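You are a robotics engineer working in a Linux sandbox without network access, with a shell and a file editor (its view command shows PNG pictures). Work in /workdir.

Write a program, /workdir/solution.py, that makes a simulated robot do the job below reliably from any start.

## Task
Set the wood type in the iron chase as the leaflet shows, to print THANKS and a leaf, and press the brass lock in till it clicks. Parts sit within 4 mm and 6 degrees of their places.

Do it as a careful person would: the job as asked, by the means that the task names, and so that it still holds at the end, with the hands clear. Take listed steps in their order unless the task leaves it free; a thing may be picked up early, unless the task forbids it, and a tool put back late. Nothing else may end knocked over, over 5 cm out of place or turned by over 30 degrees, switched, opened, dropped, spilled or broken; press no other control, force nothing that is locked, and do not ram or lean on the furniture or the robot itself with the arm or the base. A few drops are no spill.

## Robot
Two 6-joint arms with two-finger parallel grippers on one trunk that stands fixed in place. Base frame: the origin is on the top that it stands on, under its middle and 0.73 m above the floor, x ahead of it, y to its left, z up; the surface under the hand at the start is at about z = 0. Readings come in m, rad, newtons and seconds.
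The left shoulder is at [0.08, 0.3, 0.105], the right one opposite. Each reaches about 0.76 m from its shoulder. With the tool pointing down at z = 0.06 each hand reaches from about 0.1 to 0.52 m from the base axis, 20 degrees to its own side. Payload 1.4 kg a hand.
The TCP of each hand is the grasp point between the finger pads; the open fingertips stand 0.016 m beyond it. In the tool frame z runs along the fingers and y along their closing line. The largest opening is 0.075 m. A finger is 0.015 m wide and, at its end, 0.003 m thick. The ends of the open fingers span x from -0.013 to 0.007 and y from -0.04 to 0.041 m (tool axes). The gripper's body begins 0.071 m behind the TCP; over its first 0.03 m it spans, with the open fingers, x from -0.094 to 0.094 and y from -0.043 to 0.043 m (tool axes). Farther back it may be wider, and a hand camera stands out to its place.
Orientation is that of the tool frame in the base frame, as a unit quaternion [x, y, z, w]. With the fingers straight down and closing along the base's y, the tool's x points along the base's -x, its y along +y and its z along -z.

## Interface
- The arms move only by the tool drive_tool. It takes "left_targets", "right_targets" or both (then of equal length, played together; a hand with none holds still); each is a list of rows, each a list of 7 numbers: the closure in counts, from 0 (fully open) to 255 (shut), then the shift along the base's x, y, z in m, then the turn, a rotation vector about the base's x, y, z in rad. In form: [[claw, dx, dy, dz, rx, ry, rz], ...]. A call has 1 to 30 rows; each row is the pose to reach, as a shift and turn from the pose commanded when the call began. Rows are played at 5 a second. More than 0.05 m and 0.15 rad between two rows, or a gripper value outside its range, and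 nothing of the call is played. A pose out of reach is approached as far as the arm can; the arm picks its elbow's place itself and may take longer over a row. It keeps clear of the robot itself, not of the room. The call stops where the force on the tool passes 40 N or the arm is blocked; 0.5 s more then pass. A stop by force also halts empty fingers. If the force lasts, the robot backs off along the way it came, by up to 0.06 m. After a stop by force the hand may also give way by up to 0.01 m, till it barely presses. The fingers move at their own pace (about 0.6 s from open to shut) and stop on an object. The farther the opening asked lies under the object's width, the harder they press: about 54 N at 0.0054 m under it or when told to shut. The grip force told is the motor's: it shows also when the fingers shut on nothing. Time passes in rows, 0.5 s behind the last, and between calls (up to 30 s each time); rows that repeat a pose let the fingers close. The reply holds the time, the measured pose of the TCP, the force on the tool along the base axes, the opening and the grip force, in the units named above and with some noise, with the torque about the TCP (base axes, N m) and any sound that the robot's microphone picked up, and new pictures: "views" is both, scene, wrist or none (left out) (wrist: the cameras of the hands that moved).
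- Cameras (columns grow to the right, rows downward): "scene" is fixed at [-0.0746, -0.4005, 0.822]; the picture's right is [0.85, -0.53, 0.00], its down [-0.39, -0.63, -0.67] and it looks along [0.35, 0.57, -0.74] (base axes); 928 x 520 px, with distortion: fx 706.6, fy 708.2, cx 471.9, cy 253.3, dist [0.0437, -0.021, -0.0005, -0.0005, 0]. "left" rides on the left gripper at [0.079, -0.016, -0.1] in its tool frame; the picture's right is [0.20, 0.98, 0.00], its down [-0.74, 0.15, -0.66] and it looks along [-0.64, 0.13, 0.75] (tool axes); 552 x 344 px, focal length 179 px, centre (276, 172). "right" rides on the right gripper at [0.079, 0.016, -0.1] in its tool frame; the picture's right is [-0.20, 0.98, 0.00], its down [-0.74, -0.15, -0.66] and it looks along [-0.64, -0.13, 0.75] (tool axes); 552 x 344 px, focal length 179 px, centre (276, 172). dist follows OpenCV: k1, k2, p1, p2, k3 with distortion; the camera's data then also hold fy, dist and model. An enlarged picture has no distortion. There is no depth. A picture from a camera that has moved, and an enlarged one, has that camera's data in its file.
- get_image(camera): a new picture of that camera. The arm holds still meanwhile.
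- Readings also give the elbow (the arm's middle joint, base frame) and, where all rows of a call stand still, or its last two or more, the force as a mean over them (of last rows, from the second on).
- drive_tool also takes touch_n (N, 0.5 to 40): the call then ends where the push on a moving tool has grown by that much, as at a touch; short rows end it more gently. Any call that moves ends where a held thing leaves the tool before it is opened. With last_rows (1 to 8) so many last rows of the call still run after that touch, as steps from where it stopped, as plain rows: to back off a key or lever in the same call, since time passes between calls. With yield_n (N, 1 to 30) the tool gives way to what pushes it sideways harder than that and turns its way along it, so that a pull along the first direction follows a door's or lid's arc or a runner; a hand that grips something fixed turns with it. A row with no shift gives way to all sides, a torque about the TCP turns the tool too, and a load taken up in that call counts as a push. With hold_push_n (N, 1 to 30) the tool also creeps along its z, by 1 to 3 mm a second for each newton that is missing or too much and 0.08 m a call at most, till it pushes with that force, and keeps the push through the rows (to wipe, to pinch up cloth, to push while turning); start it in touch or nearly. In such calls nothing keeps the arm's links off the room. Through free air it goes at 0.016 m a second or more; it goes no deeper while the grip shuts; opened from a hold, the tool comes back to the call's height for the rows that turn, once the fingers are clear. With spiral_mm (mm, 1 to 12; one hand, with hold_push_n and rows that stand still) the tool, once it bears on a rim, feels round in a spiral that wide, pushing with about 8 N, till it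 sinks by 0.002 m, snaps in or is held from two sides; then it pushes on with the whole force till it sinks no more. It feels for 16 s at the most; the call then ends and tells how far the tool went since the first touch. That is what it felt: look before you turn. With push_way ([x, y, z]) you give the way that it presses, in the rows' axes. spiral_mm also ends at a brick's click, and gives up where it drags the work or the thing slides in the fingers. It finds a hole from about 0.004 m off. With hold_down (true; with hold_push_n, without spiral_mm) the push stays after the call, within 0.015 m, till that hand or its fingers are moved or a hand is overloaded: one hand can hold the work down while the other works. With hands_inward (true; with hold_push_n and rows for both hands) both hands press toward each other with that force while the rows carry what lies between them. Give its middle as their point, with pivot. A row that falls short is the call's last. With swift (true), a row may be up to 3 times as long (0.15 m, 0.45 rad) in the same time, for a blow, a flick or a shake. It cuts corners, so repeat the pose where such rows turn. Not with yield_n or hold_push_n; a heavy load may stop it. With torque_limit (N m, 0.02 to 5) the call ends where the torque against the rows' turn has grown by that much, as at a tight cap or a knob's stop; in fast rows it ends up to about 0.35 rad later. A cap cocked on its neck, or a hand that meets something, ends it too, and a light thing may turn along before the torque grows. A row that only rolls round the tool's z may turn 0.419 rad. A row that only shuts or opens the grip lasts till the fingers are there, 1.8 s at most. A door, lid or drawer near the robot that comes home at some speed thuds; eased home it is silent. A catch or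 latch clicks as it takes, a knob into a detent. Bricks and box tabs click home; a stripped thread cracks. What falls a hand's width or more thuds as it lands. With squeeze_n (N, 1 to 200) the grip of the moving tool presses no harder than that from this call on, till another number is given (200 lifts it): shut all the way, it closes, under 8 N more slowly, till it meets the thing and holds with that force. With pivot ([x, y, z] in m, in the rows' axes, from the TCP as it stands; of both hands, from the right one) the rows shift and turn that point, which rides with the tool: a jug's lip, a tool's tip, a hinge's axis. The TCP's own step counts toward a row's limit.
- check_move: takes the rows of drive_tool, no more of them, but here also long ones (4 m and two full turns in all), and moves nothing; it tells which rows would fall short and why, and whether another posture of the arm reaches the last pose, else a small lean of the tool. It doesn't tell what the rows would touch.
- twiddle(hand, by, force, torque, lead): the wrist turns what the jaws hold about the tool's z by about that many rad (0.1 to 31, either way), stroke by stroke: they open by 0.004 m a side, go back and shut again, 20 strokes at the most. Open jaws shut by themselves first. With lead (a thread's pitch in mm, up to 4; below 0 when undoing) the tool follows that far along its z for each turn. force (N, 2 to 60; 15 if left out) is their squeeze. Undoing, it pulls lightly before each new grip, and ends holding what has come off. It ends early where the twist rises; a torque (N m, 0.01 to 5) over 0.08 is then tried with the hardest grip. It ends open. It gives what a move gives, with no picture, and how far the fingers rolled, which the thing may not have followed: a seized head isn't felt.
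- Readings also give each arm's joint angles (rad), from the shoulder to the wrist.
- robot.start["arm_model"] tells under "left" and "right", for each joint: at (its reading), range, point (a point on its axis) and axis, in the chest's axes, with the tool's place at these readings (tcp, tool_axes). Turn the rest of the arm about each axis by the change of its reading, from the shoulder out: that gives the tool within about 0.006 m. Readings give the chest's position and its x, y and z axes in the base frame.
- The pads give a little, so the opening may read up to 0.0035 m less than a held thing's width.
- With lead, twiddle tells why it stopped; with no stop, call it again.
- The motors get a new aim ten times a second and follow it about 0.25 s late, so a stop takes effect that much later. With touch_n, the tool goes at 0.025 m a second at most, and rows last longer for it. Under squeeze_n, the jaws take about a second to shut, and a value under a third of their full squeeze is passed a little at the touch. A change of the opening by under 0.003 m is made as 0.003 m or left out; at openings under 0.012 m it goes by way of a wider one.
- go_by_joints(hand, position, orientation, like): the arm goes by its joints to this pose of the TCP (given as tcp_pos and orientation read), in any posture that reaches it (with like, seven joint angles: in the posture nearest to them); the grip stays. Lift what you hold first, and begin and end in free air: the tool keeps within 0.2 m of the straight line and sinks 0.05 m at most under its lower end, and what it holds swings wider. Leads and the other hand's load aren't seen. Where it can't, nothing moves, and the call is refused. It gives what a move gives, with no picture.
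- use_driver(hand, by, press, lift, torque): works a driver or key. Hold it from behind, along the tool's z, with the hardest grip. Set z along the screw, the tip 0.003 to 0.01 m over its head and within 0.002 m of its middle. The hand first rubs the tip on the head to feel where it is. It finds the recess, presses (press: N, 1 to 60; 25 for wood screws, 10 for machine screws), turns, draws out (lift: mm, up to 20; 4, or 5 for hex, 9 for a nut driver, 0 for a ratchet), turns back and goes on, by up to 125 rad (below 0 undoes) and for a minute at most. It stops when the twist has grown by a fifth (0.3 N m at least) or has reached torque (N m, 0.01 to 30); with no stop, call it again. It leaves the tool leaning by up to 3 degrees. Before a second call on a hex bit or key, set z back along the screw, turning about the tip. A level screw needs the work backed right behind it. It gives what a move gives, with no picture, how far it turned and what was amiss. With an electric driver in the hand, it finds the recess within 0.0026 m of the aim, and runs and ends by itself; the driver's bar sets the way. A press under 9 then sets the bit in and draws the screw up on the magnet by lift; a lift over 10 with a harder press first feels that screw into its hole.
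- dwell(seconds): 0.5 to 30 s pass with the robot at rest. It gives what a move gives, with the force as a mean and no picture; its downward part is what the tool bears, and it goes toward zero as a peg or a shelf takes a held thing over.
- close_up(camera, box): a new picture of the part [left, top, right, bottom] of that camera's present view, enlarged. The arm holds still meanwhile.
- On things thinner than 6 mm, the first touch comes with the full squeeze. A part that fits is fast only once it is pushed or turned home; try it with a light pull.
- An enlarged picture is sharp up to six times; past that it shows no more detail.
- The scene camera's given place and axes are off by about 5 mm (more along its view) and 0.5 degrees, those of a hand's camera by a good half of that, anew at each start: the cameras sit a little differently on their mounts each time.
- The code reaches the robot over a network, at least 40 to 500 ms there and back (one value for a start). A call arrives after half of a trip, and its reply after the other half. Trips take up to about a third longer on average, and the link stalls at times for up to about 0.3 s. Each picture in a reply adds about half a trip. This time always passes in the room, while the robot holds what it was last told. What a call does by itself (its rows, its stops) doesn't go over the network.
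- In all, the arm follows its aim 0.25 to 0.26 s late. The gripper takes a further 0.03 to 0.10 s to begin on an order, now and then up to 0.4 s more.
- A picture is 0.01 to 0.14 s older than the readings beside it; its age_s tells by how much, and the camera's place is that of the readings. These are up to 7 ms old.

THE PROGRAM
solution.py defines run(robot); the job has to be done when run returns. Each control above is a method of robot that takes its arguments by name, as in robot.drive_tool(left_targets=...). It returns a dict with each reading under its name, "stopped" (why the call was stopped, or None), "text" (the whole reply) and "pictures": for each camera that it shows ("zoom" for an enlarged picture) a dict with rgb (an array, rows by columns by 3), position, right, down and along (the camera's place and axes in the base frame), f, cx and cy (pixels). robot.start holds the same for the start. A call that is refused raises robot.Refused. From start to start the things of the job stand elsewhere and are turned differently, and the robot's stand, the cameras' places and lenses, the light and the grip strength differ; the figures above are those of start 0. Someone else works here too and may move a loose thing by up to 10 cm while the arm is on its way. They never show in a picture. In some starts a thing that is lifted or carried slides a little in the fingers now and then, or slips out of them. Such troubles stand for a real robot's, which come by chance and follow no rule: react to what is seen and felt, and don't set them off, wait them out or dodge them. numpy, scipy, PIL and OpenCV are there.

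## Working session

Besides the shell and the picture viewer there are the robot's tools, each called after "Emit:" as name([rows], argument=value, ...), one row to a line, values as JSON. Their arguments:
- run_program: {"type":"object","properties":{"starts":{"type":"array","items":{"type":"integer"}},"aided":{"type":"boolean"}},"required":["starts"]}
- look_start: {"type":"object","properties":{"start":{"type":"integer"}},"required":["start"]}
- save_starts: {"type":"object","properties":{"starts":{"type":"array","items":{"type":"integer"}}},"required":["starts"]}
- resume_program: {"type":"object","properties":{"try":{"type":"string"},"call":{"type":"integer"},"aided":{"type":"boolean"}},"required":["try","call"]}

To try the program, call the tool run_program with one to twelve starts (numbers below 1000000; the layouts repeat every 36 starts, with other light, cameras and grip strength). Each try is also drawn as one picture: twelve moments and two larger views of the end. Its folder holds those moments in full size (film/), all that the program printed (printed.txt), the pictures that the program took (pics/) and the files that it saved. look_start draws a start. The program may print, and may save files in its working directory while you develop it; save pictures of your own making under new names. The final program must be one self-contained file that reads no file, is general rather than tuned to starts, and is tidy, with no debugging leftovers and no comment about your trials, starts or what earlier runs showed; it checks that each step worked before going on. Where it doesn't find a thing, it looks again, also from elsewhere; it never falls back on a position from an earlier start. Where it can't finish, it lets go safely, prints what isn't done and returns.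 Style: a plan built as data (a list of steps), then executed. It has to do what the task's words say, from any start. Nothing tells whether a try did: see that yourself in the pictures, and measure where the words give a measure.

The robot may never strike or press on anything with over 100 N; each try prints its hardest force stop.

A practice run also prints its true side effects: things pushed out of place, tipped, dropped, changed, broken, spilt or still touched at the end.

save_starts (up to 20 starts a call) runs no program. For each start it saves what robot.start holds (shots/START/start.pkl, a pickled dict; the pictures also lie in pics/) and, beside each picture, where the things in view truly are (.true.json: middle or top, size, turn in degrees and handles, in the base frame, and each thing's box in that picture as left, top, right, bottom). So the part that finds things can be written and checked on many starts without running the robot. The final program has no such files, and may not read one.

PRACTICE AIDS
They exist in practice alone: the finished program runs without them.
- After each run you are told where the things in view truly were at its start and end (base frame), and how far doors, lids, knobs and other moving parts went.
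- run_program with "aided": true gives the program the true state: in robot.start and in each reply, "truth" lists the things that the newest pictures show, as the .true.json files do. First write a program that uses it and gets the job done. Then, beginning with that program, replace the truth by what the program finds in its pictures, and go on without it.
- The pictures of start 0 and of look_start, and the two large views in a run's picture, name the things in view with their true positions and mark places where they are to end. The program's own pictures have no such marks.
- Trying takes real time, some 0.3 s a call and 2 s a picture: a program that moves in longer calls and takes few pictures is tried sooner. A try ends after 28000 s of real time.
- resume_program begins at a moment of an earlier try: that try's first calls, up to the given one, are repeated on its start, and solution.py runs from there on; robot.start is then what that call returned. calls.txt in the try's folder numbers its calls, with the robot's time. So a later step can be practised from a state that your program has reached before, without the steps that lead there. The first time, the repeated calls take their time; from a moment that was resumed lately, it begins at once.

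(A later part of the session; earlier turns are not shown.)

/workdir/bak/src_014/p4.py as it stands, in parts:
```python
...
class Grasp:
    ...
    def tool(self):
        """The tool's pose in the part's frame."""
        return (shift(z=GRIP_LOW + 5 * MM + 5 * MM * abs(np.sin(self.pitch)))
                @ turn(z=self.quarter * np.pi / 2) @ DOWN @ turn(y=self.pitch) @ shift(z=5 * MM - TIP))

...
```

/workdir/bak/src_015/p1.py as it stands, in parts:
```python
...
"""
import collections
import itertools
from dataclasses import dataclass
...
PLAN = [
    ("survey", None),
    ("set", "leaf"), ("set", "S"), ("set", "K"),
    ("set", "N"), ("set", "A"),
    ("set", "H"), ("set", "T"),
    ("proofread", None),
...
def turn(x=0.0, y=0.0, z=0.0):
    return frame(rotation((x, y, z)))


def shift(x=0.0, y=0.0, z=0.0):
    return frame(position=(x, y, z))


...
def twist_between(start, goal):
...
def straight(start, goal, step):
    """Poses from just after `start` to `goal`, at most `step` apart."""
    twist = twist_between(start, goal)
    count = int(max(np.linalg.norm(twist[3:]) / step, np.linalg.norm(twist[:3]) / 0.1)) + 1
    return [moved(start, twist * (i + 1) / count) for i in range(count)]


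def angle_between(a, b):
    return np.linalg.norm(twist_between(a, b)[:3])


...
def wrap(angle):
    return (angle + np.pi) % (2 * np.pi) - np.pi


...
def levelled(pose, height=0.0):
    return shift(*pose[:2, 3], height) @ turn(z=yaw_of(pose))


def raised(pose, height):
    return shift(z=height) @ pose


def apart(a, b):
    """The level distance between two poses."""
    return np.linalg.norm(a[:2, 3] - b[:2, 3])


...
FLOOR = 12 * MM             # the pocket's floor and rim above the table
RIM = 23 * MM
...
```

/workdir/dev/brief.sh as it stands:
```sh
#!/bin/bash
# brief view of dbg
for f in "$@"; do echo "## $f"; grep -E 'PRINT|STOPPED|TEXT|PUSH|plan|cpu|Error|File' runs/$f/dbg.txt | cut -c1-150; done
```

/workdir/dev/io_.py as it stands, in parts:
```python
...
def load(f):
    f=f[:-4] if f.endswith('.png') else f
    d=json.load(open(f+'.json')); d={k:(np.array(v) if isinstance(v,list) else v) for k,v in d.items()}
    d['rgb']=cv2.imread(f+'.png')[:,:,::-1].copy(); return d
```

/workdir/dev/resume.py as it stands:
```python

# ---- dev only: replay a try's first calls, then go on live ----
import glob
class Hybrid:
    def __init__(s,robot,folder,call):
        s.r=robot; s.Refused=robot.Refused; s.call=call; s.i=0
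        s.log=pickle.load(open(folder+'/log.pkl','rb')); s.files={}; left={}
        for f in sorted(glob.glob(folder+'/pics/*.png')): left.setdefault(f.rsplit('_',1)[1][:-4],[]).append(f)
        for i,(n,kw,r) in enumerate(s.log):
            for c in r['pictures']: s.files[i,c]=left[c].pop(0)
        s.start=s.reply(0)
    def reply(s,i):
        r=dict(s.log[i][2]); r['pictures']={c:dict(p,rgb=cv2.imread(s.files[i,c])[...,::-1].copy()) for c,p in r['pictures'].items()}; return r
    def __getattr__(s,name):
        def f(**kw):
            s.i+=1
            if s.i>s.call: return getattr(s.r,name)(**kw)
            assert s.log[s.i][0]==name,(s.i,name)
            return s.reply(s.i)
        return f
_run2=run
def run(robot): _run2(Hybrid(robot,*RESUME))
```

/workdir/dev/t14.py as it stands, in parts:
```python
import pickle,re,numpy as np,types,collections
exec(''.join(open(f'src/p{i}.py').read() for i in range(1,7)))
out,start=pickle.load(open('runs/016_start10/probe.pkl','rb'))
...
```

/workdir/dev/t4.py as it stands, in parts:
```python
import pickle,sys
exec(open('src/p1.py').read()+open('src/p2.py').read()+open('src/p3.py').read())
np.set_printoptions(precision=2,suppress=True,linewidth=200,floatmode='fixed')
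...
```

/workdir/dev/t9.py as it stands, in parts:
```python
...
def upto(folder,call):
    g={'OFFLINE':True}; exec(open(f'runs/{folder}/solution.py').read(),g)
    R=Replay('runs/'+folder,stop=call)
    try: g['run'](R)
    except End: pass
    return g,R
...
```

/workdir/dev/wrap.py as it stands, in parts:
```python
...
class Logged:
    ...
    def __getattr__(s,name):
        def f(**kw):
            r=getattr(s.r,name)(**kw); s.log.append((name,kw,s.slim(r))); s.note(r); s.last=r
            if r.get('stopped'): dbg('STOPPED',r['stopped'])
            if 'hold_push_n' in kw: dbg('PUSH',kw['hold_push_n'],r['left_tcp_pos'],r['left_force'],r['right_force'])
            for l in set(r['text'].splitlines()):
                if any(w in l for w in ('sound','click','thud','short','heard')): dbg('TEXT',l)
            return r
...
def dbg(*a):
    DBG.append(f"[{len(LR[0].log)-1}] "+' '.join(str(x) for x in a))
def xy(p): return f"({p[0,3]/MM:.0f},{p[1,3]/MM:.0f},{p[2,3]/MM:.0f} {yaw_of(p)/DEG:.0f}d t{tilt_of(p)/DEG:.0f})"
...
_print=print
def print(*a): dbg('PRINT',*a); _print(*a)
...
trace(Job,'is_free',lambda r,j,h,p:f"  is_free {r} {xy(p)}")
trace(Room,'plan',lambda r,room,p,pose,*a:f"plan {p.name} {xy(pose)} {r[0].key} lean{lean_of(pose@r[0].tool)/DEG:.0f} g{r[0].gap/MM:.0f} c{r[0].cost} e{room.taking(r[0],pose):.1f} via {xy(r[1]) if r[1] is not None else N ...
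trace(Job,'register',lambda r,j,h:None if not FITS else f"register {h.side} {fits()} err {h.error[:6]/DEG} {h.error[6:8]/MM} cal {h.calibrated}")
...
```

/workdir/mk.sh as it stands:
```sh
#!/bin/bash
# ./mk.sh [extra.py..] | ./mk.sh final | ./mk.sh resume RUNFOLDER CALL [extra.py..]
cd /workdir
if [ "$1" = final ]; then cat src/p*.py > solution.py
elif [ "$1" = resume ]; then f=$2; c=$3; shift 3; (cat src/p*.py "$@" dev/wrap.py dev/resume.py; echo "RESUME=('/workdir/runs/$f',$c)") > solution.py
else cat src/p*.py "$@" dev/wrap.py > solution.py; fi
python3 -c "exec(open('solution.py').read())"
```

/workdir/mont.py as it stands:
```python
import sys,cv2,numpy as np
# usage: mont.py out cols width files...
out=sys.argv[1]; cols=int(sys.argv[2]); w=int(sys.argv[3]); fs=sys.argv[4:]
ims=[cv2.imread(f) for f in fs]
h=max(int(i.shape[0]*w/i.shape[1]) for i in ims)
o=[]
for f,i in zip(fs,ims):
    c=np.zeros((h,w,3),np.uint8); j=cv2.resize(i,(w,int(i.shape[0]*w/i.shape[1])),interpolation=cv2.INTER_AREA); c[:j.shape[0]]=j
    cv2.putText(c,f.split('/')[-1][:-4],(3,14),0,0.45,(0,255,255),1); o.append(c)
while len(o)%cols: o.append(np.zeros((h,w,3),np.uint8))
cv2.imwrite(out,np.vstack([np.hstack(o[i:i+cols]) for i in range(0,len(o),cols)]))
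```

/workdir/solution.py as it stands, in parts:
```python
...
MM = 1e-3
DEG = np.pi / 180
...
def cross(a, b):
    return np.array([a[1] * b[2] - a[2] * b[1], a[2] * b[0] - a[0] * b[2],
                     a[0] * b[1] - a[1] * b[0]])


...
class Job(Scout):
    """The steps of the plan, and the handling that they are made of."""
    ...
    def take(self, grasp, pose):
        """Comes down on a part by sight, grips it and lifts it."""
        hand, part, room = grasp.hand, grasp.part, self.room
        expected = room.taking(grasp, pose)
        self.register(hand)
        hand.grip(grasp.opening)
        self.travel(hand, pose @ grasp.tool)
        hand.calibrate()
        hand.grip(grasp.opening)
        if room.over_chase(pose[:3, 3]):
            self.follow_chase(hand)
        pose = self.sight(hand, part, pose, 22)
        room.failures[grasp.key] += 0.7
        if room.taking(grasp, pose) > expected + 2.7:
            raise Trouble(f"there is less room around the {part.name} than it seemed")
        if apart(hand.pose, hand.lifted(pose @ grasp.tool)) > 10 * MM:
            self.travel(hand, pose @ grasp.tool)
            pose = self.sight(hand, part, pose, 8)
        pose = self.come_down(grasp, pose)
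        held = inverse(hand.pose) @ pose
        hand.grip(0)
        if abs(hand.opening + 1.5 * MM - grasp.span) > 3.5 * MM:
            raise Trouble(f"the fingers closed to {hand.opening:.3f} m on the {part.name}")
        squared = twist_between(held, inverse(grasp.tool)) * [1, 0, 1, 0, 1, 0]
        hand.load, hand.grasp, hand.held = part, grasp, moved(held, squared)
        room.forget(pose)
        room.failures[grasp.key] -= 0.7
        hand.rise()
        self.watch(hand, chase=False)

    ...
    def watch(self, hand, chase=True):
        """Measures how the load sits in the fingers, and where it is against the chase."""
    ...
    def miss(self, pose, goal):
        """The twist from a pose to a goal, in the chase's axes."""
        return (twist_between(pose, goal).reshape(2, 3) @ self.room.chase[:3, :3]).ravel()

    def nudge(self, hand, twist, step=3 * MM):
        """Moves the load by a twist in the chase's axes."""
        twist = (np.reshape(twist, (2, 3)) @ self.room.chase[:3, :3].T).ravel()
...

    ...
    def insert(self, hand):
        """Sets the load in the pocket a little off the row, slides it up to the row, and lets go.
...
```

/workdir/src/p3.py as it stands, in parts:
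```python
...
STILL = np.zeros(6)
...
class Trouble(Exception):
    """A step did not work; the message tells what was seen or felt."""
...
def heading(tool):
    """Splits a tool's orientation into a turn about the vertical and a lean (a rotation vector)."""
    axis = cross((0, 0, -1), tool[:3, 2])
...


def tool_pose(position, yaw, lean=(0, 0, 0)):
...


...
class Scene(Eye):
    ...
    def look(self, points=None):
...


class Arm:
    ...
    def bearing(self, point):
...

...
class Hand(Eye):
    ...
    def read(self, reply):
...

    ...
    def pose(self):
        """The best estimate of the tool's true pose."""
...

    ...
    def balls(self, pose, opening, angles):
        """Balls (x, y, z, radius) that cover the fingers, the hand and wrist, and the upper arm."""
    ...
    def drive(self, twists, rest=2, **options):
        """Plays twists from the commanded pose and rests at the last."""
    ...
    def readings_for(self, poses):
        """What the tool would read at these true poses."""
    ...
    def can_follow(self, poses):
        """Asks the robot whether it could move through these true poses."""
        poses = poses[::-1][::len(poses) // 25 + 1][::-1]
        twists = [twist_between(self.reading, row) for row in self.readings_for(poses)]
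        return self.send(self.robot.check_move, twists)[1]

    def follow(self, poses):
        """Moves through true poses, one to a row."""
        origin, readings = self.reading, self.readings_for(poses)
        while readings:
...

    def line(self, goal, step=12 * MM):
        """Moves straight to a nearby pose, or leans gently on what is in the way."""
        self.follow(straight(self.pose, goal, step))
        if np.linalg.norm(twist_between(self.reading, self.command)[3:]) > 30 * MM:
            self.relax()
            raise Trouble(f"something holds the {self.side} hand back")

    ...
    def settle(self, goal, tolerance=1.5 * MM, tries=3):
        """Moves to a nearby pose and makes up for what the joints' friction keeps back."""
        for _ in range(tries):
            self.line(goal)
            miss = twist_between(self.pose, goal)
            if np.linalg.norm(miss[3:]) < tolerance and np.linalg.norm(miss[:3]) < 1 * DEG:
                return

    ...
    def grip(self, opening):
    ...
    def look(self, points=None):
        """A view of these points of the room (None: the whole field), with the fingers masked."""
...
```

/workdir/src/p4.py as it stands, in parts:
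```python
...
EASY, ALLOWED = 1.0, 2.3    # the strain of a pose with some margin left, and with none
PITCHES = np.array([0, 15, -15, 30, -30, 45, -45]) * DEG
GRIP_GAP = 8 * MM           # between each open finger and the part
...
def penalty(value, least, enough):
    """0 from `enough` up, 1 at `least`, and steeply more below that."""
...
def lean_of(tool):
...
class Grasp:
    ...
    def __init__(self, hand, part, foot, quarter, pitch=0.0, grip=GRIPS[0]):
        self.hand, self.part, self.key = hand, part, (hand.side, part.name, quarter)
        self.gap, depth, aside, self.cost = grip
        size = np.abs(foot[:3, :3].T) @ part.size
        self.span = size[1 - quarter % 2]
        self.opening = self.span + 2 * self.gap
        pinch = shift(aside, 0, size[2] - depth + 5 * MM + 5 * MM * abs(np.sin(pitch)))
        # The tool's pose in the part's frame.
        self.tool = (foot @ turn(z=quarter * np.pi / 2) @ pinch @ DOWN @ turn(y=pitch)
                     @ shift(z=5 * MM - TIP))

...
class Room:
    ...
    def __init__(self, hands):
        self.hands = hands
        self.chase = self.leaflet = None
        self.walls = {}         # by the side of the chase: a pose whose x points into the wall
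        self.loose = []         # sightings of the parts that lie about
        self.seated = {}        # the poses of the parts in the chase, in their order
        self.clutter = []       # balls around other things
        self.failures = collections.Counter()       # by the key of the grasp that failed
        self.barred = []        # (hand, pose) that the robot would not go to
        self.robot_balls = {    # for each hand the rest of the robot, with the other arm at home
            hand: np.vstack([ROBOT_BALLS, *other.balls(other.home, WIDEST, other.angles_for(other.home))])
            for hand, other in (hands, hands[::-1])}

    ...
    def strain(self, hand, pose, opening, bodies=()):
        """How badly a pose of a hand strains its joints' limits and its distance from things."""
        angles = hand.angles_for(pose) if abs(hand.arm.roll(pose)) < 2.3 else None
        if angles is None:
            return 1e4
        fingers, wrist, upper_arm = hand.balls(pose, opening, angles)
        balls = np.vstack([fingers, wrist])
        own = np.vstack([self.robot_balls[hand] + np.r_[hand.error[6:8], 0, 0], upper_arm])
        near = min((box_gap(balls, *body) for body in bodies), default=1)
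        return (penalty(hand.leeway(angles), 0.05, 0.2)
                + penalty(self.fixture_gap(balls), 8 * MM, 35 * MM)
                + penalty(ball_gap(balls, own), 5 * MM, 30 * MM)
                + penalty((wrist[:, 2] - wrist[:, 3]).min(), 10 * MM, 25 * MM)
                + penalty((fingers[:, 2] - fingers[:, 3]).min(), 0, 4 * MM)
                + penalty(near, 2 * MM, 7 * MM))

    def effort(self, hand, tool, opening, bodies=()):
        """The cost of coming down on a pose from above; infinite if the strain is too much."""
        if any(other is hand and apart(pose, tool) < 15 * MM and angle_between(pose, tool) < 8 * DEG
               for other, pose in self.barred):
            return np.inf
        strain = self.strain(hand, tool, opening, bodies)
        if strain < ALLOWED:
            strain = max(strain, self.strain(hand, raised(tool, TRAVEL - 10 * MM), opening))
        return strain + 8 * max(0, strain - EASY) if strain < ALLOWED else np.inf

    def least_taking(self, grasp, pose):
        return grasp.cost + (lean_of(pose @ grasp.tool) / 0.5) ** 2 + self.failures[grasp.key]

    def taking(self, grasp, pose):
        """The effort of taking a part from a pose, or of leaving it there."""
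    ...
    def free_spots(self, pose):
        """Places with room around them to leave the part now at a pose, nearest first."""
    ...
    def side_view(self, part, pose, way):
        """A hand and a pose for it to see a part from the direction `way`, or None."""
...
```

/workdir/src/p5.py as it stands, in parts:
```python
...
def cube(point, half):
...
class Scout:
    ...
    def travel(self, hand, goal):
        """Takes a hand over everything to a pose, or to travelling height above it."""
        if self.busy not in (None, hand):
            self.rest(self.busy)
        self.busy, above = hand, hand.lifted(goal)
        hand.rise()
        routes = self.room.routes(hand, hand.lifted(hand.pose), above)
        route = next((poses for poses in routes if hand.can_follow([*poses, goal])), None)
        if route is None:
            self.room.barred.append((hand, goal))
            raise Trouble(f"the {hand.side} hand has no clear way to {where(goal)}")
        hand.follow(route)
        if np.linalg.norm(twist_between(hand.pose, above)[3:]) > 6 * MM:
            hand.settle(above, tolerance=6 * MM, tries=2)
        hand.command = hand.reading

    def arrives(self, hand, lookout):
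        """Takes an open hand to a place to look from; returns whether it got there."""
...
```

```bash
cd /workdir && for r in 13 14; do dev/brief.sh 017_start$r | grep -v "plan [NAHT] " | cut -c1-330; done; awk '/===== T/{f=1} f' runs/017_start10/dbg.txt | grep -v "no free place" | cut -c1-250 | grep -v "watch.* [345][0-9]\.[0-9]\] held" | head -70
```

```text
## 017_start13
[21] plan leaf (218,202,0 -177d t0) ('left', 'leaf', 2) lean0 g8 c0 e0.0 via None cpu 6
[58] plan S (160,255,0 90d t0) ('left', 'S', 2) lean0 g8 c0 e0.7 via None cpu 7
[60] TEXT left hand would fall short: row 16 (row 16: the arm would meet the robot's body; short by 0.039 m and 5.882 rad; another posture of the arm 
[61] TEXT left hand would fall short: row 15, 16, 17 (row 15: joint 6 at its end (1 is at the shoulder); short by 0.006 m and 2.897 rad; another postu
[62] TEXT left hand would fall short: row 15, 16, 17, 18 (row 15: joint 6 at its end (1 is at the shoulder); short by 0.006 m and 2.932 rad; another p
[63] TEXT left hand would fall short: row 16, 17, 18, 19 (row 16: joint 6 at its end (1 is at the shoulder); short by 0.006 m and 2.932 rad; another p
[64] TEXT left hand would fall short: row 17, 18, 19 (row 17: joint 6 at its end (1 is at the shoulder); short by 0.005 m and 2.897 rad; another postu
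[65] TEXT left hand would fall short: row 16, 17, 18, 19 (row 16: joint 6 at its end (1 is at the shoulder); short by 0.016 m and 2.95 rad; another po
[65] PRINT S: the left hand has no clear way to (0.160, 0.255, 0.027); trying again
[66] plan S (160,255,0 90d t0) ('left', 'S', 2) lean15 g8 c0 e0.3 via None cpu 7
[67] TEXT left hand would fall short: row 17 (row 17: the arm would meet the robot's body; short by 0.036 m and 5.585 rad; another posture of the arm 
[68] TEXT left hand would fall short: row 16, 17, 18 (row 16: joint 6 at its end (1 is at the shoulder); short by 0.006 m and 2.95 rad; another postur
[69] TEXT left hand would fall short: row 16, 17, 18, 19 (row 16: joint 6 at its end (1 is at the shoulder); short by 0.006 m and 2.985 rad; another p
[70] TEXT left hand would fall short: row 17, 18, 19, 20 (row 17: joint 6 at its end (1 is at the shoulder); short by 0.006 m and 2.985 rad; another p
[71] TEXT left hand would fall short: row 18, 19, 20 (row 18: joint 6 at its end (1 is at the shoulder); short by 0.005 m and 2.95 rad; another postur
[72] TEXT left hand would fall short: row 17, 18, 19, 20 (row 17: joint 6 at its end (1 is at the shoulder); short by 0.016 m and 2.985 rad; another p
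[72] PRINT S: the left hand has no clear way to (0.160, 0.252, 0.028); trying again
[73] plan S (160,255,0 90d t0) ('left', 'S', 3) lean15 g8 c0 e0.3 via (225,246,0 0d t0) cpu 8
[95] plan S (226,245,0 0d t0) ('left', 'S', 0) lean0 g8 c0 e0.0 via None cpu 9
[137] plan K (199,360,0 135d t0) ('left', 'K', 0) lean0 g8 c0 e0.0 via None cpu 11
[139] TEXT left hand would fall short: row 15, 16, 17, 18 (row 15: joint 6 at its end (1 is at the shoulder); short by 0.004 m and 2.566 rad; another 
[140] TEXT left hand would fall short: row 15, 16, 17, 18, 19 (row 15: joint 6 at its end (1 is at the shoulder); short by 0.003 m and 2.601 rad; anot
[141] TEXT left hand would fall short: row 15, 16, 17, 18, 19, 20 (row 15: joint 6 at its end (1 is at the shoulder); short by 0.003 m and 2.723 rad; 
[142] TEXT left hand would fall short: row 16, 17, 18, 19, 20, 21 (row 16: joint 6 at its end (1 is at the shoulder); short by 0.003 m and 2.723 rad; 
[143] TEXT left hand would fall short: row 17, 18, 19, 20, 21 (row 17: joint 6 at its end (1 is at the shoulder); short by 0.002 m and 2.583 rad; anot
[144] TEXT left hand would fall short: row 15, 16, 17, 18, 19, 20, 21 (row 15: joint 6 at its end (1 is at the shoulder); short by 0.004 m and 2.758 r
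[144] PRINT K: the left hand has no clear way to (0.199, 0.360, 0.027); trying again
[145] plan K (199,360,0 135d t0) ('left', 'K', 2) lean0 g8 c0 e0.0 via None cpu 11
[356] plan lock (394,105,0 167d t0) ('left', 'lock', 2) lean0 g8 c0 e0.0 via None cpu 23
[410] PUSH 20 [0.3388, 0.1759, 0.048] [-1.4, -1.4, 19.2] [-0.2, -0.1, -0.6]
[410] TEXT heard: snap
[425] PRINT The type is set and the lock has clicked home.
[428] cpu 27 pics 149
## 017_start14
[16] TEXT left hand would fall short: row 16, 17, 18, 19 (row 16: joint 4 at its end (1 is at the shoulder); short by 0.022 m and 5.149 rad; another p
[17] TEXT left hand would fall short: row 16, 17, 18, 19, 20 (row 16: joint 6 at its end (1 is at the shoulder); short by 0.011 m and 2.618 rad; anoth
[18] TEXT left hand would fall short: row 16, 17, 18, 19, 20, 21 (row 16: joint 6 at its end (1 is at the shoulder); short by 0.009 m and 2.601 rad; a
[19] TEXT left hand would fall short: row 17, 18, 19, 20, 21, 22, 23 (row 17: joint 6 at its end (1 is at the shoulder); short by 0.007 m and 2.635 ra
[20] TEXT left hand would fall short: row 18, 19, 20, 21, 22, 23, 24, 25 (row 18: joint 6 at its end (1 is at the shoulder); short by 0.006 m and 2.58
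[21] TEXT left hand would fall short: row 17, 18, 19, 20, 21, 22 (row 17: joint 6 at its end (1 is at the shoulder); short by 0.009 m and 2.601 rad; a
[22] TEXT left hand would fall short: row 16, 17, 18, 19 (row 16: joint 6 at its end (1 is at the shoulder); short by 0.011 m and 2.688 rad; another p
[23] TEXT left hand would fall short: row 16, 17, 18, 19 (row 16: joint 6 at its end (1 is at the shoulder); short by 0.011 m and 2.688 rad; another p
[24] TEXT left hand would fall short: row 16, 17, 18, 19, 20 (row 16: joint 6 at its end (1 is at the shoulder); short by 0.009 m and 2.67 rad; anothe
[25] TEXT left hand would fall short: row 17, 18, 19, 20, 21, 22 (row 17: joint 6 at its end (1 is at the shoulder); short by 0.007 m and 2.635 rad; a
[26] TEXT left hand would fall short: row 18, 19, 20, 21, 22, 23, 24 (row 18: joint 6 at its end (1 is at the shoulder); short by 0.006 m and 2.583 ra
[27] TEXT left hand would fall short: row 16, 17, 18, 19, 20 (row 16: joint 6 at its end (1 is at the shoulder); short by 0.009 m and 2.67 rad; anothe
[64] plan leaf (232,378,0 -20d t0) ('left', 'leaf', 0) lean0 g8 c0 e0.0 via None cpu 22
[68] PRINT leaf: the leaf is no longer at (0.232, 0.378, 0.000); trying again
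[71] plan leaf (143,343,0 -20d t0) ('left', 'leaf', 1) lean15 g8 c0 e0.6 via (250,216,0 0d t0) cpu 24
[94] plan leaf (251,214,0 0d t0) ('left', 'leaf', 0) lean0 g8 c0 e0.0 via None cpu 24
[132] plan S (365,-13,0 102d t0) ('left', 'S', 2) lean15 g8 c0 e0.3 via None cpu 26
[171] plan K (248,282,0 1d t0) ('left', 'K', 0) lean0 g8 c0 e0.0 via None cpu 30
[382] plan lock (243,90,0 46d t0) ('left', 'lock', 0) lean0 g8 c0 e0.0 via None cpu 41
[384] TEXT left hand would fall short: row 15 (row 15: joint 6 at its end (1 is at the shoulder); short by 0.017 m and 2.478 rad; another posture of t
[385] TEXT left hand would fall short: row 15 (row 15: joint 6 at its end (1 is at the shoulder); short by 0.017 m and 2.478 rad; another posture of t
[386] TEXT left hand would fall short: row 15 (row 15: joint 6 at its end (1 is at the shoulder); short by 0.017 m and 2.478 rad; another posture of t
[387] TEXT left hand would fall short: row 16, 17 (row 16: joint 6 at its end (1 is at the shoulder); short by 0.008 m and 2.461 rad; another posture 
[388] TEXT left hand would fall short: row 17, 18, 19 (row 17: joint 6 at its end (1 is at the shoulder); short by 0.001 m and 2.409 rad; another post
[389] TEXT left hand would fall short: row 15, 16 (row 15: joint 6 at its end (1 is at the shoulder); short by 0.001 m and 2.478 rad; another posture 
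[389] PRINT lock: the left hand has no clear way to (0.243, 0.090, 0.026); trying again
[390] plan lock (243,90,0 46d t0) ('left', 'lock', 2) lean0 g8 c0 e0.0 via None cpu 41
[439] PUSH 20 [0.3418, 0.0768, 0.0492] [0.0, -1.9, 17.7] [0.2, -0.4, 0.6]
[439] TEXT heard: snap
[454] PRINT The type is set and the lock has clicked home.
[458] cpu 44 pics 162
[277] ===== T 
[278] plan T (170,618,0 141d t0) ('left', 'T', 2) lean0 g8 c0 e0.0 via None cpu 19
[283]   id left {T0.85 lock0.51} T:1.00/150 -> T 0.92 (171,622,0 142d t0) TRUE t [169 622  12] 142d t0
[286]   id left {T0.84 lock0.50} T:1.00/149 -> T 0.93 (171,622,0 141d t0) TRUE t [169 622  12] 142d t0
[294]   watch T:0.96/143 T:0.99/149 (172,621,50 141d t1) held [-0.1 -0.9  0.2 -0.0  0.2 -0.5] lag [1.9 0.3 1.9]
[307]   watch ch:1.00/130 H:1.00/15 A:1.00/2 inch [-0.0  0.1 -0.2 65.4  0.7 19.9] held [-0.1 -0.9  0.2  0.0  0.3 -0.6] lag [-1.0 -0.0 -3.2]
[310]   watch ch:0.96/119 H:1.00/9 A:0.90/9 inch [-0.3 -1.5 -0.5 60.3 -0.3 14.6] held [-0.1 -0.9  0.2  0.0  0.3 -0.7] lag [ 0.6  7.9 -1.9]
[313]   watch ch:0.96/119 H:1.00/10 A:0.89/8 inch [-0.1 -1.8 -0.5 61.3 -0.2 13.5] held [-0.1 -0.9  0.2  0.1  0.3 -0.6] lag [ 0.3  6.4 -7.7]
[319]   faults ['T'] ch:1.00/260 ch:0.84/155 H:0.92/45 T:1.00/65 H [ 2.0 -0.4  0.8 -2.2  0.7  0.8] T [ 1.3 -0.3  0.1 -2.0  0.2  0.2]
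[319] PRINT T: the T does not sit as it should; trying again
[320] plan T (290,444,12 -90d t0) ('left', 'T', 2) lean0 g8 c1.5 e2.1 via None cpu 21
[325]   sight ch:1.00/556 T:1.00/57 (290,443,11 -91d t1) TRUE t [290 448  24] -90d t0
[328]   sight T:0.99/66 (290,444,11 -91d t1) TRUE t [290 448  24] -90d t0
[335]   watch T:0.98/58 T:0.98/50 (289,443,51 -91d t1) held [ 0.1  0.2 -0.2  0.0  0.3 -0.7] lag [0.4 1.5 1.2]
[345]   watch ch:0.96/152 H:1.00/13 A:1.00/3 inch [ 0.4  0.2  0.4 65.5 -0.2 29.4] held [ 0.1  0.2 -0.2  0.0  0.3 -0.7] lag [-0.1 -1.8 -0.7]
[347]   watch ch:0.99/144 H:1.00/20 A:1.00/2 inch [ 0.5  0.4  0.4 66.2  0.4 19.5] held [ 0.1  0.1 -0.2  0.0  0.3 -0.7] lag [-0.1 -1.1 -2.1]
[350]   watch ch:0.98/125 H:1.00/9 A:1.00/12 inch [-0.0 -1.1 -0.0 59.1 -0.0 13.6] held [ 0.1  0.1 -0.2  0.0  0.3 -0.8] lag [0.6 5.3 0.2]
[353]   watch ch:0.96/121 H:1.00/41 inch [ 0.0 -1.6  0.3 60.4 -0.5 10.6] held [ 0.1  0.1 -0.2  0.0  0.3 -0.8] lag [ 1.1  4.6 -4.1]
[359]   faults [] ch:1.00/260 ch:0.86/170 H:1.00/71 T:1.00/49 H [ 1.2  0.8 -0.1 -0.1  0.5  1.3] T [ 0.9  0.4 -0.7 -1.1  0.4  1.3]
[365]   faults [] ch:0.97/465 ch:1.00/616 leaf:0.94/109 S:0.99/69 K:1.00/69 N:1.00/102 leaf [ 0.5 -0.0 -0.1  0.2  0.3  1.7] S [ 0.4 -0.7 -0.3  0.2  0.2  1.7] K [ 0.1  0.3  0.1 -0.4  0.4  1.4] N [ 0.7  0.2  0.2 -0.6  0.7  1.0]
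[369]   faults [] ch:0.95/486 ch:1.00/731 A:1.00/78 H:1.00/85 T:1.00/112 A [-0.2  0.8  0.3 -0.1  0.4  1.4] H [ 0.9 -0.7 -0.2  0.4  0.7  0.8] T [-0.3  0.3 -0.1 -1.5  0.1  1.6]
[370] ===== lock 
[371] plan lock (120,247,0 21d t0) ('left', 'lock', 3) lean45 g8 c0 e10.6 via (175,331,3 60d t9) cpu 27
[373] TEXT left hand would fall short: row 23, 24 (row 23: the arm would meet the robot's body; short by 0.006 m and 0.035 rad; no clear posture reaches the last pose from here)
[373] PRINT lock: the left hand has no clear way to (0.123, 0.240, 0.027); trying again
[374] plan lock (120,247,0 21d t0) ('left', 'lock', 0) lean45 g8 c0 e11.0 via (175,331,2 60d t9) cpu 30
[378]   id left {lock0.85} lock:0.89/135 -> lock 0.90 (121,248,-1 21d t1) TRUE lock [128 251  11] -158d t0
[381]   id left {lock0.85} lock:0.97/148 -> lock 0.94 (120,248,-1 22d t3) TRUE lock [128 251  11] -158d t0
[387] PRINT lock: something holds the left hand back; trying again
[389] plan lock (120,248,0 22d t0) ('left', 'lock', 0) lean45 g8 c0 e12.1 via (200,381,2 90d t9) cpu 34
[389] register left lock:0.94/143 err [ 1.0  0.4  0.1  0.3 -0.0 -1.2] [-1.0 -0.9] cal True
[392]   id left {lock0.88} lock:0.97/147 -> lock 0.94 (120,249,0 22d t2) TRUE lock [128 251  11] -158d t0
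[395]   id left {lock0.88} lock:0.86/130 -> lock 0.87 (120,248,1 23d t2) TRUE lock [128 251  11] -158d t0
[401] PRINT lock: something holds the left hand back; trying again
[403] plan lock (120,249,0 23d t0) ('left', 'lock', 0) lean45 g8 c0 e13.0 via (200,381,2 90d t9) cpu 37
[403] register left lock:1.00/157 err [ 1.0  0.5  0.1  0.3 -0.0 -1.3] [-1.2 -1.4] cal True
[406]   id left {lock0.86} lock:0.79/120 <0.85t80 0.85t100 0.84t81> lock:0.98/59 lock:0.88/134 lock:0.86/131 lock:0.86/130 lock:0.98/149 lock:0.98/149 lock:0.86/130 lock:0.84/127 lock:0.70/76 lock:0.91/139 -> lock 0.95 (122,248,22 21d t166) TRUE lock
[406] PRINT lock: the lock lies otherwise than it seemed; trying again
[410] PRINT set: the lock could not be taken; trying again
[411] ===== lock 
[419] PRINT set: the lock could not be taken; trying again
[420] ===== lock 
[428] PRINT Stopped: the lock could not be taken. Not done: set lock, press lock, inspect.
[431] cpu 200 pics 152
```

```bash
cd /workdir && python3 - <<'E'
import pickle,numpy as np
L=pickle.load(open('runs/017_start10/log.pkl','rb'))
for i in range(375,402):
    n,kw,r=L[i]
    if n=='drive_tool':
        t=kw.get('left_targets'); print(i,len(t),np.round(np.array(t[-1][1:4])*1000,1),np.round(np.degrees(t[-1][4:]),1),r['left_tcp_pos'],r['left_force'],np.degrees(r['left_joint angles']).round()[[0,1,3,4,5,6]],r['stopped'],[v for k,v in r.items() if 'reach' in k])
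    else: print(i,n)
E
ls runs/017_start10/pics/38*png runs/017_start10/film/
```

```text
375 3 [0. 0. 0.] [0. 0. 0.] [0.3139, 0.4746, 0.085] [1.1, 0.1, 0.0] [-30.  17.  95.  69.  90. -29.] None []
376 check_move
377 17 [-183.9 -223.1  -23.3] [-8.7 44.3 20.3] [0.1319, 0.2514, 0.0631] [-0.2, 0.8, 0.4] [ -2.  10. 133.  80.  76.  16.] None []
378 close_up
379 4 [ -0.4   1.4 -18.9] [-0.1  0.3  0.8] [0.1296, 0.2522, 0.0459] [0.3, -0.3, 1.2] [ -2.  12. 136.  75.  76.  16.] None []
380 3 [ 1.9  0.6 -1.6] [-0.2 -0.4  0.1] [0.1314, 0.2534, 0.0434] [-1.7, -0.2, 0.1] [ -3.  13. 135.  75.  76.  16.] None []
381 close_up
382 4 [ -0.6  -0.5 -20.5] [-0.4  0.4  0.4] [0.1324, 0.2529, 0.0286] [1.3, -0.6, 7.8] [ -3.  16. 136.  71.  76.  16.] None []
383 3 [-1.6  0.  -5.6] [-0.3  0.1  0.4] [0.1326, 0.253, 0.0288] [3.0, -2.0, 13.5] [ -3.  17. 136.  71.  76.  16.] None []
384 close_up
385 3 [-1.7  0.3 -7.5] [-0.9  0.5  0.2] [0.1317, 0.2534, 0.0314] [6.1, -1.6, 21.3] [ -4.  18. 136.  72.  76.  15.] None []
386 3 [ -0.8  -0.1 -10.1] [ 0.2 -1.1 -0.1] [0.1324, 0.2533, 0.0298] [10.0, -2.6, 29.3] [ -4.  18. 136.  72.  76.  15.] None []
387 4 [ 3.7  0.1 31. ] [ 0.5  2.4 -0.2] [0.1334, 0.2531, 0.0326] [2.0, 0.7, 3.7] [ -4.  18. 135.  72.  76.  15.] None []
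388 2 [ 1.  -0.2  2.8] [0.  0.3 0.2] [0.1333, 0.2527, 0.0326] [0.7, -0.8, 1.6] [ -3.  18. 135.  72.  76.  15.] None []
389 5 [-0.2 -0.  25.5] [-0.  0. -0.] [0.1318, 0.2528, 0.0562] [0.9, 0.5, -1.3] [ -4.  14. 134.  78.  76.  15.] None []
390 check_move
391 3 [-0.8 -0.3  2.4] [-0.2 -1.7 -0.1] [0.1323, 0.253, 0.0591] [-0.3, 0.2, -1.0] [ -3.  12. 134.  79.  76.  15.] None []
392 close_up
393 4 [ -0.7   0.4 -17.5] [-0.3 -0.1  0.2] [0.1298, 0.253, 0.0437] [-0.3, -0.4, 0.0] [ -4.  14. 136.  75.  76.  15.] None []
394 3 [ 1.8  0.5 -1.9] [-0.1  0.3 -0.3] [0.1306, 0.2536, 0.0421] [-0.4, -0.6, 0.5] [ -4.  15. 136.  74.  76.  14.] None []
395 close_up
396 4 [  1.4  -0.6 -20.1] [-0.   0.1  0.1] [0.1326, 0.2532, 0.0317] [2.3, 0.1, 10.1] [ -4.  17. 136.  72.  76.  15.] None []
397 3 [-0.6 -0.2 -9.5] [-0.3 -0.5  0.1] [0.1325, 0.2532, 0.0326] [3.2, 1.2, 19.0] [ -4.  18. 135.  73.  76.  15.] None []
398 close_up
399 3 [ 0.  -0.1 -8.6] [ 0.3 -1.7 -1.4] [0.1317, 0.253, 0.0313] [3.4, 6.1, 21.9] [ -4.  18. 136.  72.  76.  15.] None []
400 3 [ 0.8  0.1 -7.3] [ 0.2 -1.4 -1.2] [0.1318, 0.2529, 0.0303] [5.0, 10.2, 26.1] [ -3.  18. 136.  72.  76.  15.] None []
401 4 [-3.3 -0.2 36. ] [0.2 4.4 2.4] [0.1308, 0.2527, 0.0331] [1.5, 1.5, -1.8] [ -4.  17. 136.  72.  76.  15.] None []
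runs/017_start10/pics/381_zoom.png
runs/017_start10/pics/382_zoom.png
runs/017_start10/pics/384_zoom.png
runs/017_start10/pics/386_zoom.png
runs/017_start10/pics/388_zoom.png

runs/017_start10/film/:
00_0s.png
01_36s.png
02_57s.png
03_94s.png
04_134s.png
05_168s.png
06_236s.png
07_296s.png
08_406s.png
09_565s.png
10_641s.png
11_740s.png
```

```bash
cd /workdir && python3 mont.py m.png 2 640 runs/017_start10/pics/382_zoom.png runs/017_start10/pics/386_zoom.png runs/017_start10/film/09_565s.png runs/017_start10/film/11_740s.png; grep -n "^38[0-9]" runs/017_start10/calls.txt | cut -c1-100 | head -5
```

```text
380:380 506.0 s drive_tool
381:381 506.3 s close_up
382:382 508.2 s drive_tool
383:383 509.6 s drive_tool
384:384 510.0 s close_up
```

View /workdir/m.png

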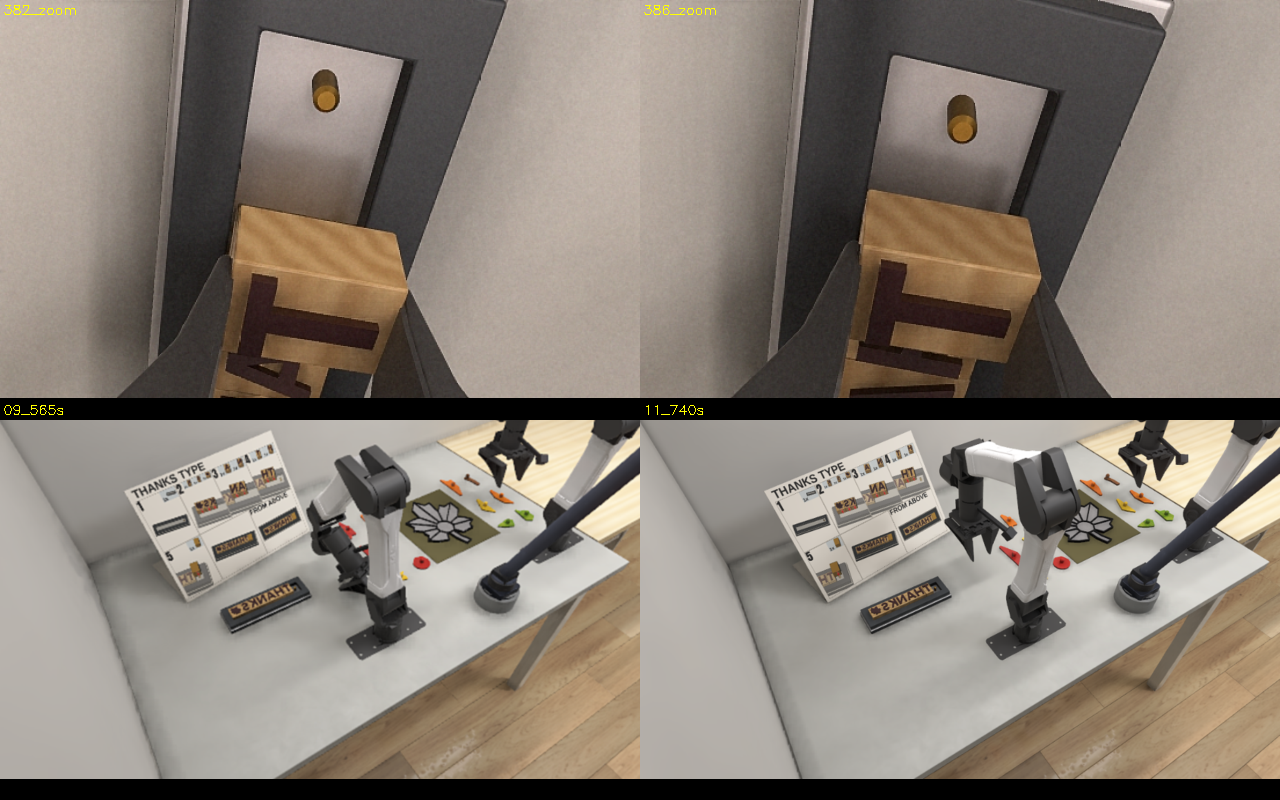

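```bash
cd /workdir && cat dev/replay.py | head -60; python3 - <<'E'
import pickle,glob
L=pickle.load(open('runs/017_start10/log.pkl','rb'))
P=sorted(glob.glob('runs/017_start10/pics/*_zoom.png')); Z=[i for i,l in enumerate(L) if l[0]=='close_up']
m=dict(zip(Z,P)); import os
os.system('python3 mont.py m.png 2 640 '+' '.join(m[i] for i in (381,384,395,398)))
E
```

```text
"""offline replay of a run: R=Replay(folder); g=program(folder or None)"""
import pickle,glob,sys,os,json,numpy as np,cv2
class End(BaseException): pass
class Replay:
    class Refused(Exception): pass
    def __init__(s,folder,stop=None):
        s.log=pickle.load(open(folder+'/log.pkl','rb')); s.i=0; s.stop=stop
        files=sorted(glob.glob(folder+'/pics/*.png')); s.files={}; left={}
        for f in files: left.setdefault(f.rsplit('_',1)[1][:-4],[]).append(f)
        for i,(n,kw,r) in enumerate(s.log):
            for c in r['pictures']: s.files[i,c]=left[c].pop(0)
        s.start=s.reply(0)
    def reply(s,i):
        r=dict(s.log[i][2]); r['pictures']={c:dict(p,rgb=cv2.imread(s.files[i,c])[...,::-1].copy()) for c,p in r['pictures'].items()}; return r
    def __getattr__(s,name):
        def f(**kw):
            s.i+=1
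            if s.i>=len(s.log) or s.log[s.i][0]!=name or (s.stop and s.i>s.stop): raise End(f'{s.i} {name}')
            return s.reply(s.i)
        return f
def source(*extra):
    return ''.join(open(f).read() for f in sorted(glob.glob('/workdir/src/p*.py'))+list(extra))
def overlay(g,view,bodies,scale=2,others=(),crop=None):
    im=cv2.resize(view.rgb[...,::-1],None,fx=scale,fy=scale,interpolation=cv2.INTER_CUBIC)
    im[cv2.resize(view.clear,im.shape[1::-1])<.5]//=2
    for shape,pose in bodies:
        e=g['Edges'](view,shape,pose,[b for b in list(bodies)+list(others) if b[0] is not shape]); t,ok=e.locate(2.5)
        for p,q,k,f in zip(e.pixels,t,ok,e.faint):
            good=k and np.linalg.norm(p-q)<1.2
            cv2.circle(im,tuple(np.int32(((p+.5)*scale-.5)*16)),16,((255,200,0) if f else (0,255,0)) if good else ((255,0,255) if f else (0,0,255)),-1,cv2.LINE_AA,4)
    return im
def keep_rgb(g):
    init=g['View'].__init__
    def wrapped(s,picture,*a,**k): init(s,picture,*a,**k); s.rgb=picture['rgb']
    g['View'].__init__=wrapped
```

View /workdir/m.png

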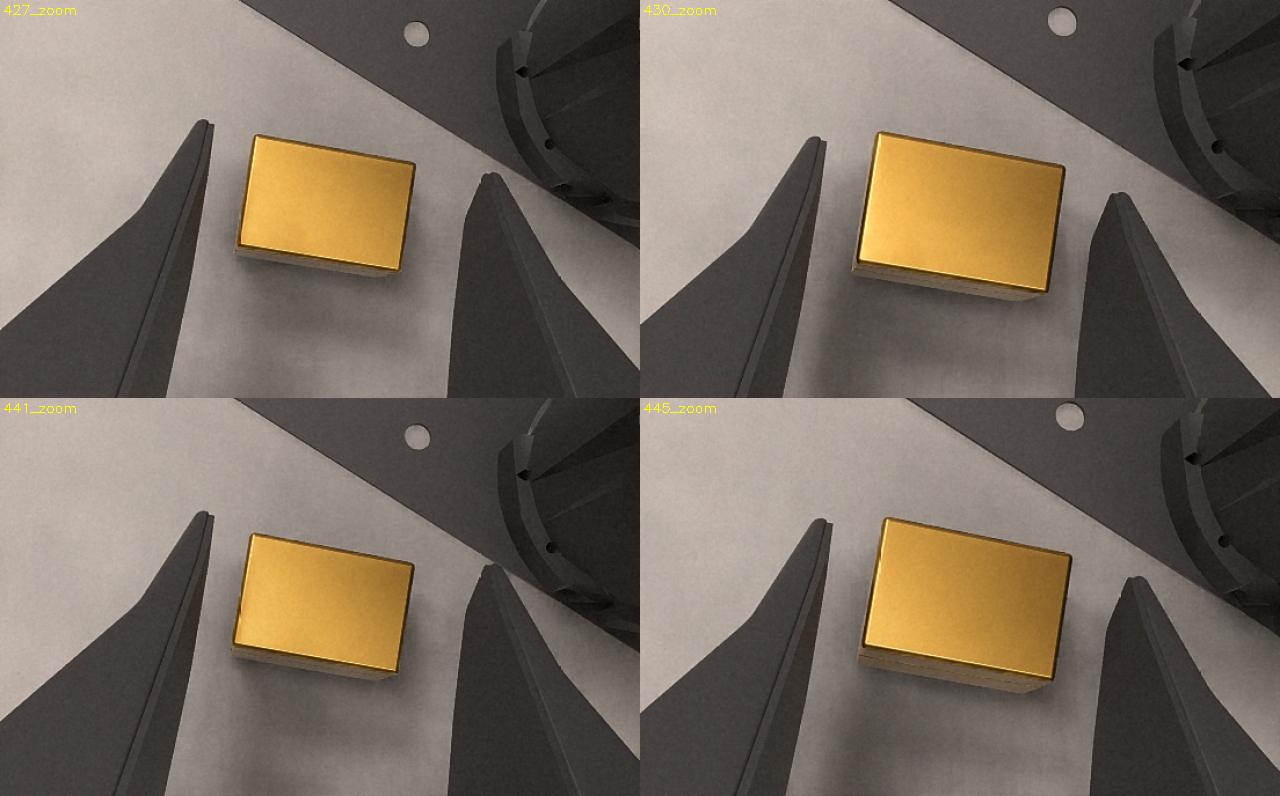

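```bash
cd /workdir && cat > dev/t15.py <<'E'
import sys; sys.path.insert(0,'dev')
from t9 import upto
g,R=upto("017_start10",385); globals().update(g)
h=JOB[0].busy
for i in (382,383,385,386,396,397,399,400):
    r=R.log[i][2]; F=np.array(r['left_force']); T=np.array(r['left_wrist_torque']); _print(i,F,T*1000,'lever mm',np.cross(F,T)/(F@F)/MM)
_print('est',h.pose[:3,3]/MM,lean_of(h.pose)/DEG,'read',h.reading[:3,3]/MM,lean_of(h.reading)/DEG, h.pose[:3,:3].round(2).tolist())
f,w,u=h.balls(h.pose,h.opening,h.angles); B=np.vstack([f,w]); o=np.argsort(B[:,2]-B[:,3])[:5]; _print(B[o]/MM)
_print(w[:3]/MM, w[-2:]/MM)
E
python3 dev/t15.py
```

```text
T: the T does not sit as it should; trying again
lock: the left hand has no clear way to (0.123, 0.240, 0.027); trying again
382 [ 1.3 -0.6  7.8] [ 510.0 -720.0 -290.0] lever mm [ 92.1  69.2 -10.0]
383 [ 3.0 -2.0 13.5] [  890.0 -1330.0  -410.0] lever mm [ 96.2  67.8 -11.3]
385 [ 6.1 -1.6 21.3] [ 1390.0 -2030.0  -660.0] lever mm [ 89.8  68.2 -20.6]
386 [10.0 -2.6 29.3] [ 1930.0 -2850.0  -930.0] lever mm [ 89.0  68.2 -24.3]
396 [ 2.3  0.1 10.1] [ 620.0 -890.0 -150.0] lever mm [ 83.6  61.6 -19.7]
397 [ 3.2  1.2 19.0] [  940.0 -1870.0   -50.0] lever mm [ 95.2  48.4 -19.1]
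399 [ 3.4  6.1 21.9] [  980.0 -2510.0   580.0] lever mm [110.7  36.9 -27.5]
400 [ 5.0 10.2 26.1] [  710.0 -2990.0  1220.0] lever mm [111.7  15.3 -27.4]
est [127.7 252.1  36.6] 46.09156314282408 read [131.7 253.4  31.4] 47.11087764022846 [[-0.64, -0.38, -0.67], [-0.26, 0.93, -0.27], [0.72, 0.0, -0.69]]
[[248.8 263.5  29.3  12.0]
 [235.7 295.9  29.4  12.0]
 [222.5 328.4  29.6  12.0]
 [229.6 252.7  33.2  14.0]
 [201.2 322.7  33.5  14.0]]
[[151.0 242.7 172.0  18.0]
 [171.4 257.5 153.9  10.0]
 [193.6 273.1 130.7  12.0]] [[322.8 311.6 166.5  40.0]
 [311.8 311.1  70.9  40.0]]
```

```bash
cd /workdir && python3 - <<'E'
def sub(f,a,b,n=1):
    s=open(f).read(); assert s.count(a)>=1,(f,a); assert n==0 or s.count(a)==n,(f,a,s.count(a)); open(f,'w').write(s.replace(a,b))
p3,p4,p5,p6=(f'src/p{i}.py' for i in (3,4,5,6))
sub(p3,'''        twists = [twist_between(self.reading, row) for row in self.readings_for(poses)]
        return''','''        twists = [twist_between(self.reading, row) for row in self.readings_for(poses)]
        for before, twist in zip(twists, twists[1:]):       # a turn goes on past half a circle
            if np.linalg.norm(twist[:3] - before[:3]) > np.pi:
                twist[:3] *= 1 - 2 * np.pi / np.linalg.norm(twist[:3])
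        return''')
sub(p3,'''    def line(self, goal, step=12 * MM):
        """Moves straight to a nearby pose, or leans gently on what is in the way."""
        self.follow(straight(self.pose, goal, step))
        if np.linalg.norm(twist_between(self.reading, self.command)[3:]) > 30 * MM:''','''    def line(self, goal, step=12 * MM, lag=30 * MM):
        """Moves straight to a nearby pose, or leans gently on what is in the way."""
        self.follow(straight(self.pose, goal, step))
        if np.linalg.norm(twist_between(self.reading, self.command)[3:]) > lag:''')
sub(p3,'''            self.line(goal)
''','''            self.line(goal, lag=17 * MM)
''')
sub(p4,"PITCHES = np.array([0, 15, -15, 30, -30, 45, -45]) * DEG","PITCHES = np.array([0, 15, -15, 30, -30, 38, -45]) * DEG")
sub(p4,"penalty((wrist[:, 2] - wrist[:, 3]).min(), 10 * MM, 25 * MM)","penalty((wrist[:, 2] - wrist[:, 3]).min(), 18 * MM, 30 * MM)")
sub(p4,"self.hand, self.part, self.key = hand, part, (hand.side, part.name, quarter)","self.hand, self.part = hand, part")
sub(p4,'''        self.failures = collections.Counter()       # by the key of the grasp that failed
        self.barred = []        # (hand, pose) that the robot would not go to
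''','''        self.setbacks = []      # (hand, pose) that could not be reached or gave no grip
''')
sub(p4,'''        if any(other is hand and apart(pose, tool) < 15 * MM and angle_between(pose, tool) < 8 * DEG
               for other, pose in self.barred):
            return np.inf
''','')
sub(p4,'''        return strain + 8 * max(0, strain - EASY) if strain < ALLOWED else np.inf

    def least_taking(self, grasp, pose):
        return grasp.cost + (lean_of(pose @ grasp.tool) / 0.5) ** 2 + self.failures[grasp.key]
''','''        if strain >= ALLOWED:
            return np.inf
        return strain + 8 * max(0, strain - EASY) + sum(
            4 * np.exp(-(apart(pose, tool) / 0.02) ** 2 - (angle_between(pose, tool) / 0.22) ** 2)
            for other, pose in self.setbacks if other is hand)

    @staticmethod
    def least_taking(grasp, pose):
        return grasp.cost + (lean_of(pose @ grasp.tool) / 0.5) ** 2
''')
sub(p5,"self.room.barred.append((hand, goal))","self.room.setbacks.append((hand, goal))")
sub(p6,'''        room.failures[grasp.key] += 0.7
        if room.taking(grasp, pose) > expected + 2.7:
            raise Trouble(f"there is less room around the {part.name} than it seemed")
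''','''        if room.taking(grasp, pose) > expected + 2:
            raise Trouble(f"there is less room around the {part.name} than it seemed")
        room.setbacks.append((hand, pose @ grasp.tool))        # unless the grip succeeds
''')
sub(p6,"        room.failures[grasp.key] -= 0.7\n","        room.setbacks.pop()\n")
sub('src/p1.py',"import collections\n","")
sub('dev/wrap.py',"{r[0].key}","{r[0].hand.side} y{heading(r[0].tool)[0]/DEG:.0f}")
sub('dev/wrap.py',"for w in ('sound','click','thud','short','heard')): dbg('TEXT',l)","for w in ('sound','click','thud','short','heard')): dbg('TEXT',l[:130])")
E
cat > dev/inject.py <<'E'


# ---- dev: fault injection ----
import json, os
_q=json.load(open('/workdir/dev/inject.json')); SCEN=dict(_q[0]); json.dump(_q[1:]+_q[:1],open('/workdir/dev/inject.json','w')) if globals().get('__name__')!='__main__' and 'OFFLINE' not in globals() and False else None
def _scenario():
    q=json.load(open('/workdir/dev/inject.json')); json.dump(q[1:]+q[:1],open('/workdir/dev/inject.json','w')); SCEN.clear(); SCEN.update(q[0]); dbg('PRINT scenario',SCEN)
def _drop(j,hand,how):
    dbg('PRINT inject',hand.load.name,how,xy(hand.pose@hand.held))
    c=hand.claw; hand.grip(hand.opening+8*MM); hand.drive([STILL],rest=3); hand.grip(0)
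    raise Trouble('injected slip')
_survey=Job.survey
def survey(j,n): _scenario(); return _survey(j,n)
Job.survey=survey
_insert=Job.insert
def insert(j,hand):
    how=SCEN.get(hand.load.name)
    if how and how[0]=='table':          # table, lean(deg about tool y), extra height
        del SCEN[hand.load.name]
        place=j.room.free_spots(hand.pose)[0][1]
        b=hand.arm.bearing(place[:3,3]); tool=tool_pose(place[:3,3]+[0,0,0.07+how[2]*MM],b+how[3]*DEG)
        j.travel(hand,tool); hand.line(tool@turn(y=how[1]*DEG)); _drop(j,hand,how)
    return _insert(j,hand)
Job.insert=insert
_line_up=Job.line_up
def line_up(j,hand,goal,along):
    how=SCEN.get(hand.load.name)
    if how and how[0]=='chase':          # chase, dx, dy, height above rim, yaw
        del SCEN[hand.load.name]
        j.nudge(hand,j.miss(j.watch(hand),raised(shift(*j.room.chase[:3,:3]@(how[1]*MM,how[2]*MM,0))@goal@turn(z=how[4]*DEG),RIM-FLOOR+how[3]*MM)),step=8*MM); _drop(j,hand,how)
    return _line_up(j,hand,goal,along)
Job.line_up=line_up
E
sed -i '/^_q=json/c\SCEN={}' dev/inject.py
cat > dev/e21.py <<'E'


PLAN[1:]=[("set","lock")]
def _stop(j,part):
    if part in j.fallen:
        for k in range(2):
            for q in range(4):
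                pose=j.last_seen[part]; way=j.room.side_view(part,levelled(pose),q*np.pi/2+0.3)
                if way and j.arrives(*way): way[0].look(cube(levelled(pose)[:3,3]+[0,0,.01],60*MM))
            break
        raise KeyboardInterrupt
    return _fetch(j,part)
_fetch=Job.fetch; Job.fetch=_stop
_r0=run
def run(robot):
    try: _r0(robot)
    except KeyboardInterrupt: pass
E
echo '[{"lock":["table",-60,0,0]},{"lock":["table",55,20,0]},{"lock":["table",-40,0,0]}]' > dev/inject.json; ./mk.sh dev/inject.py dev/e21.py
```

```text
(no output)
```

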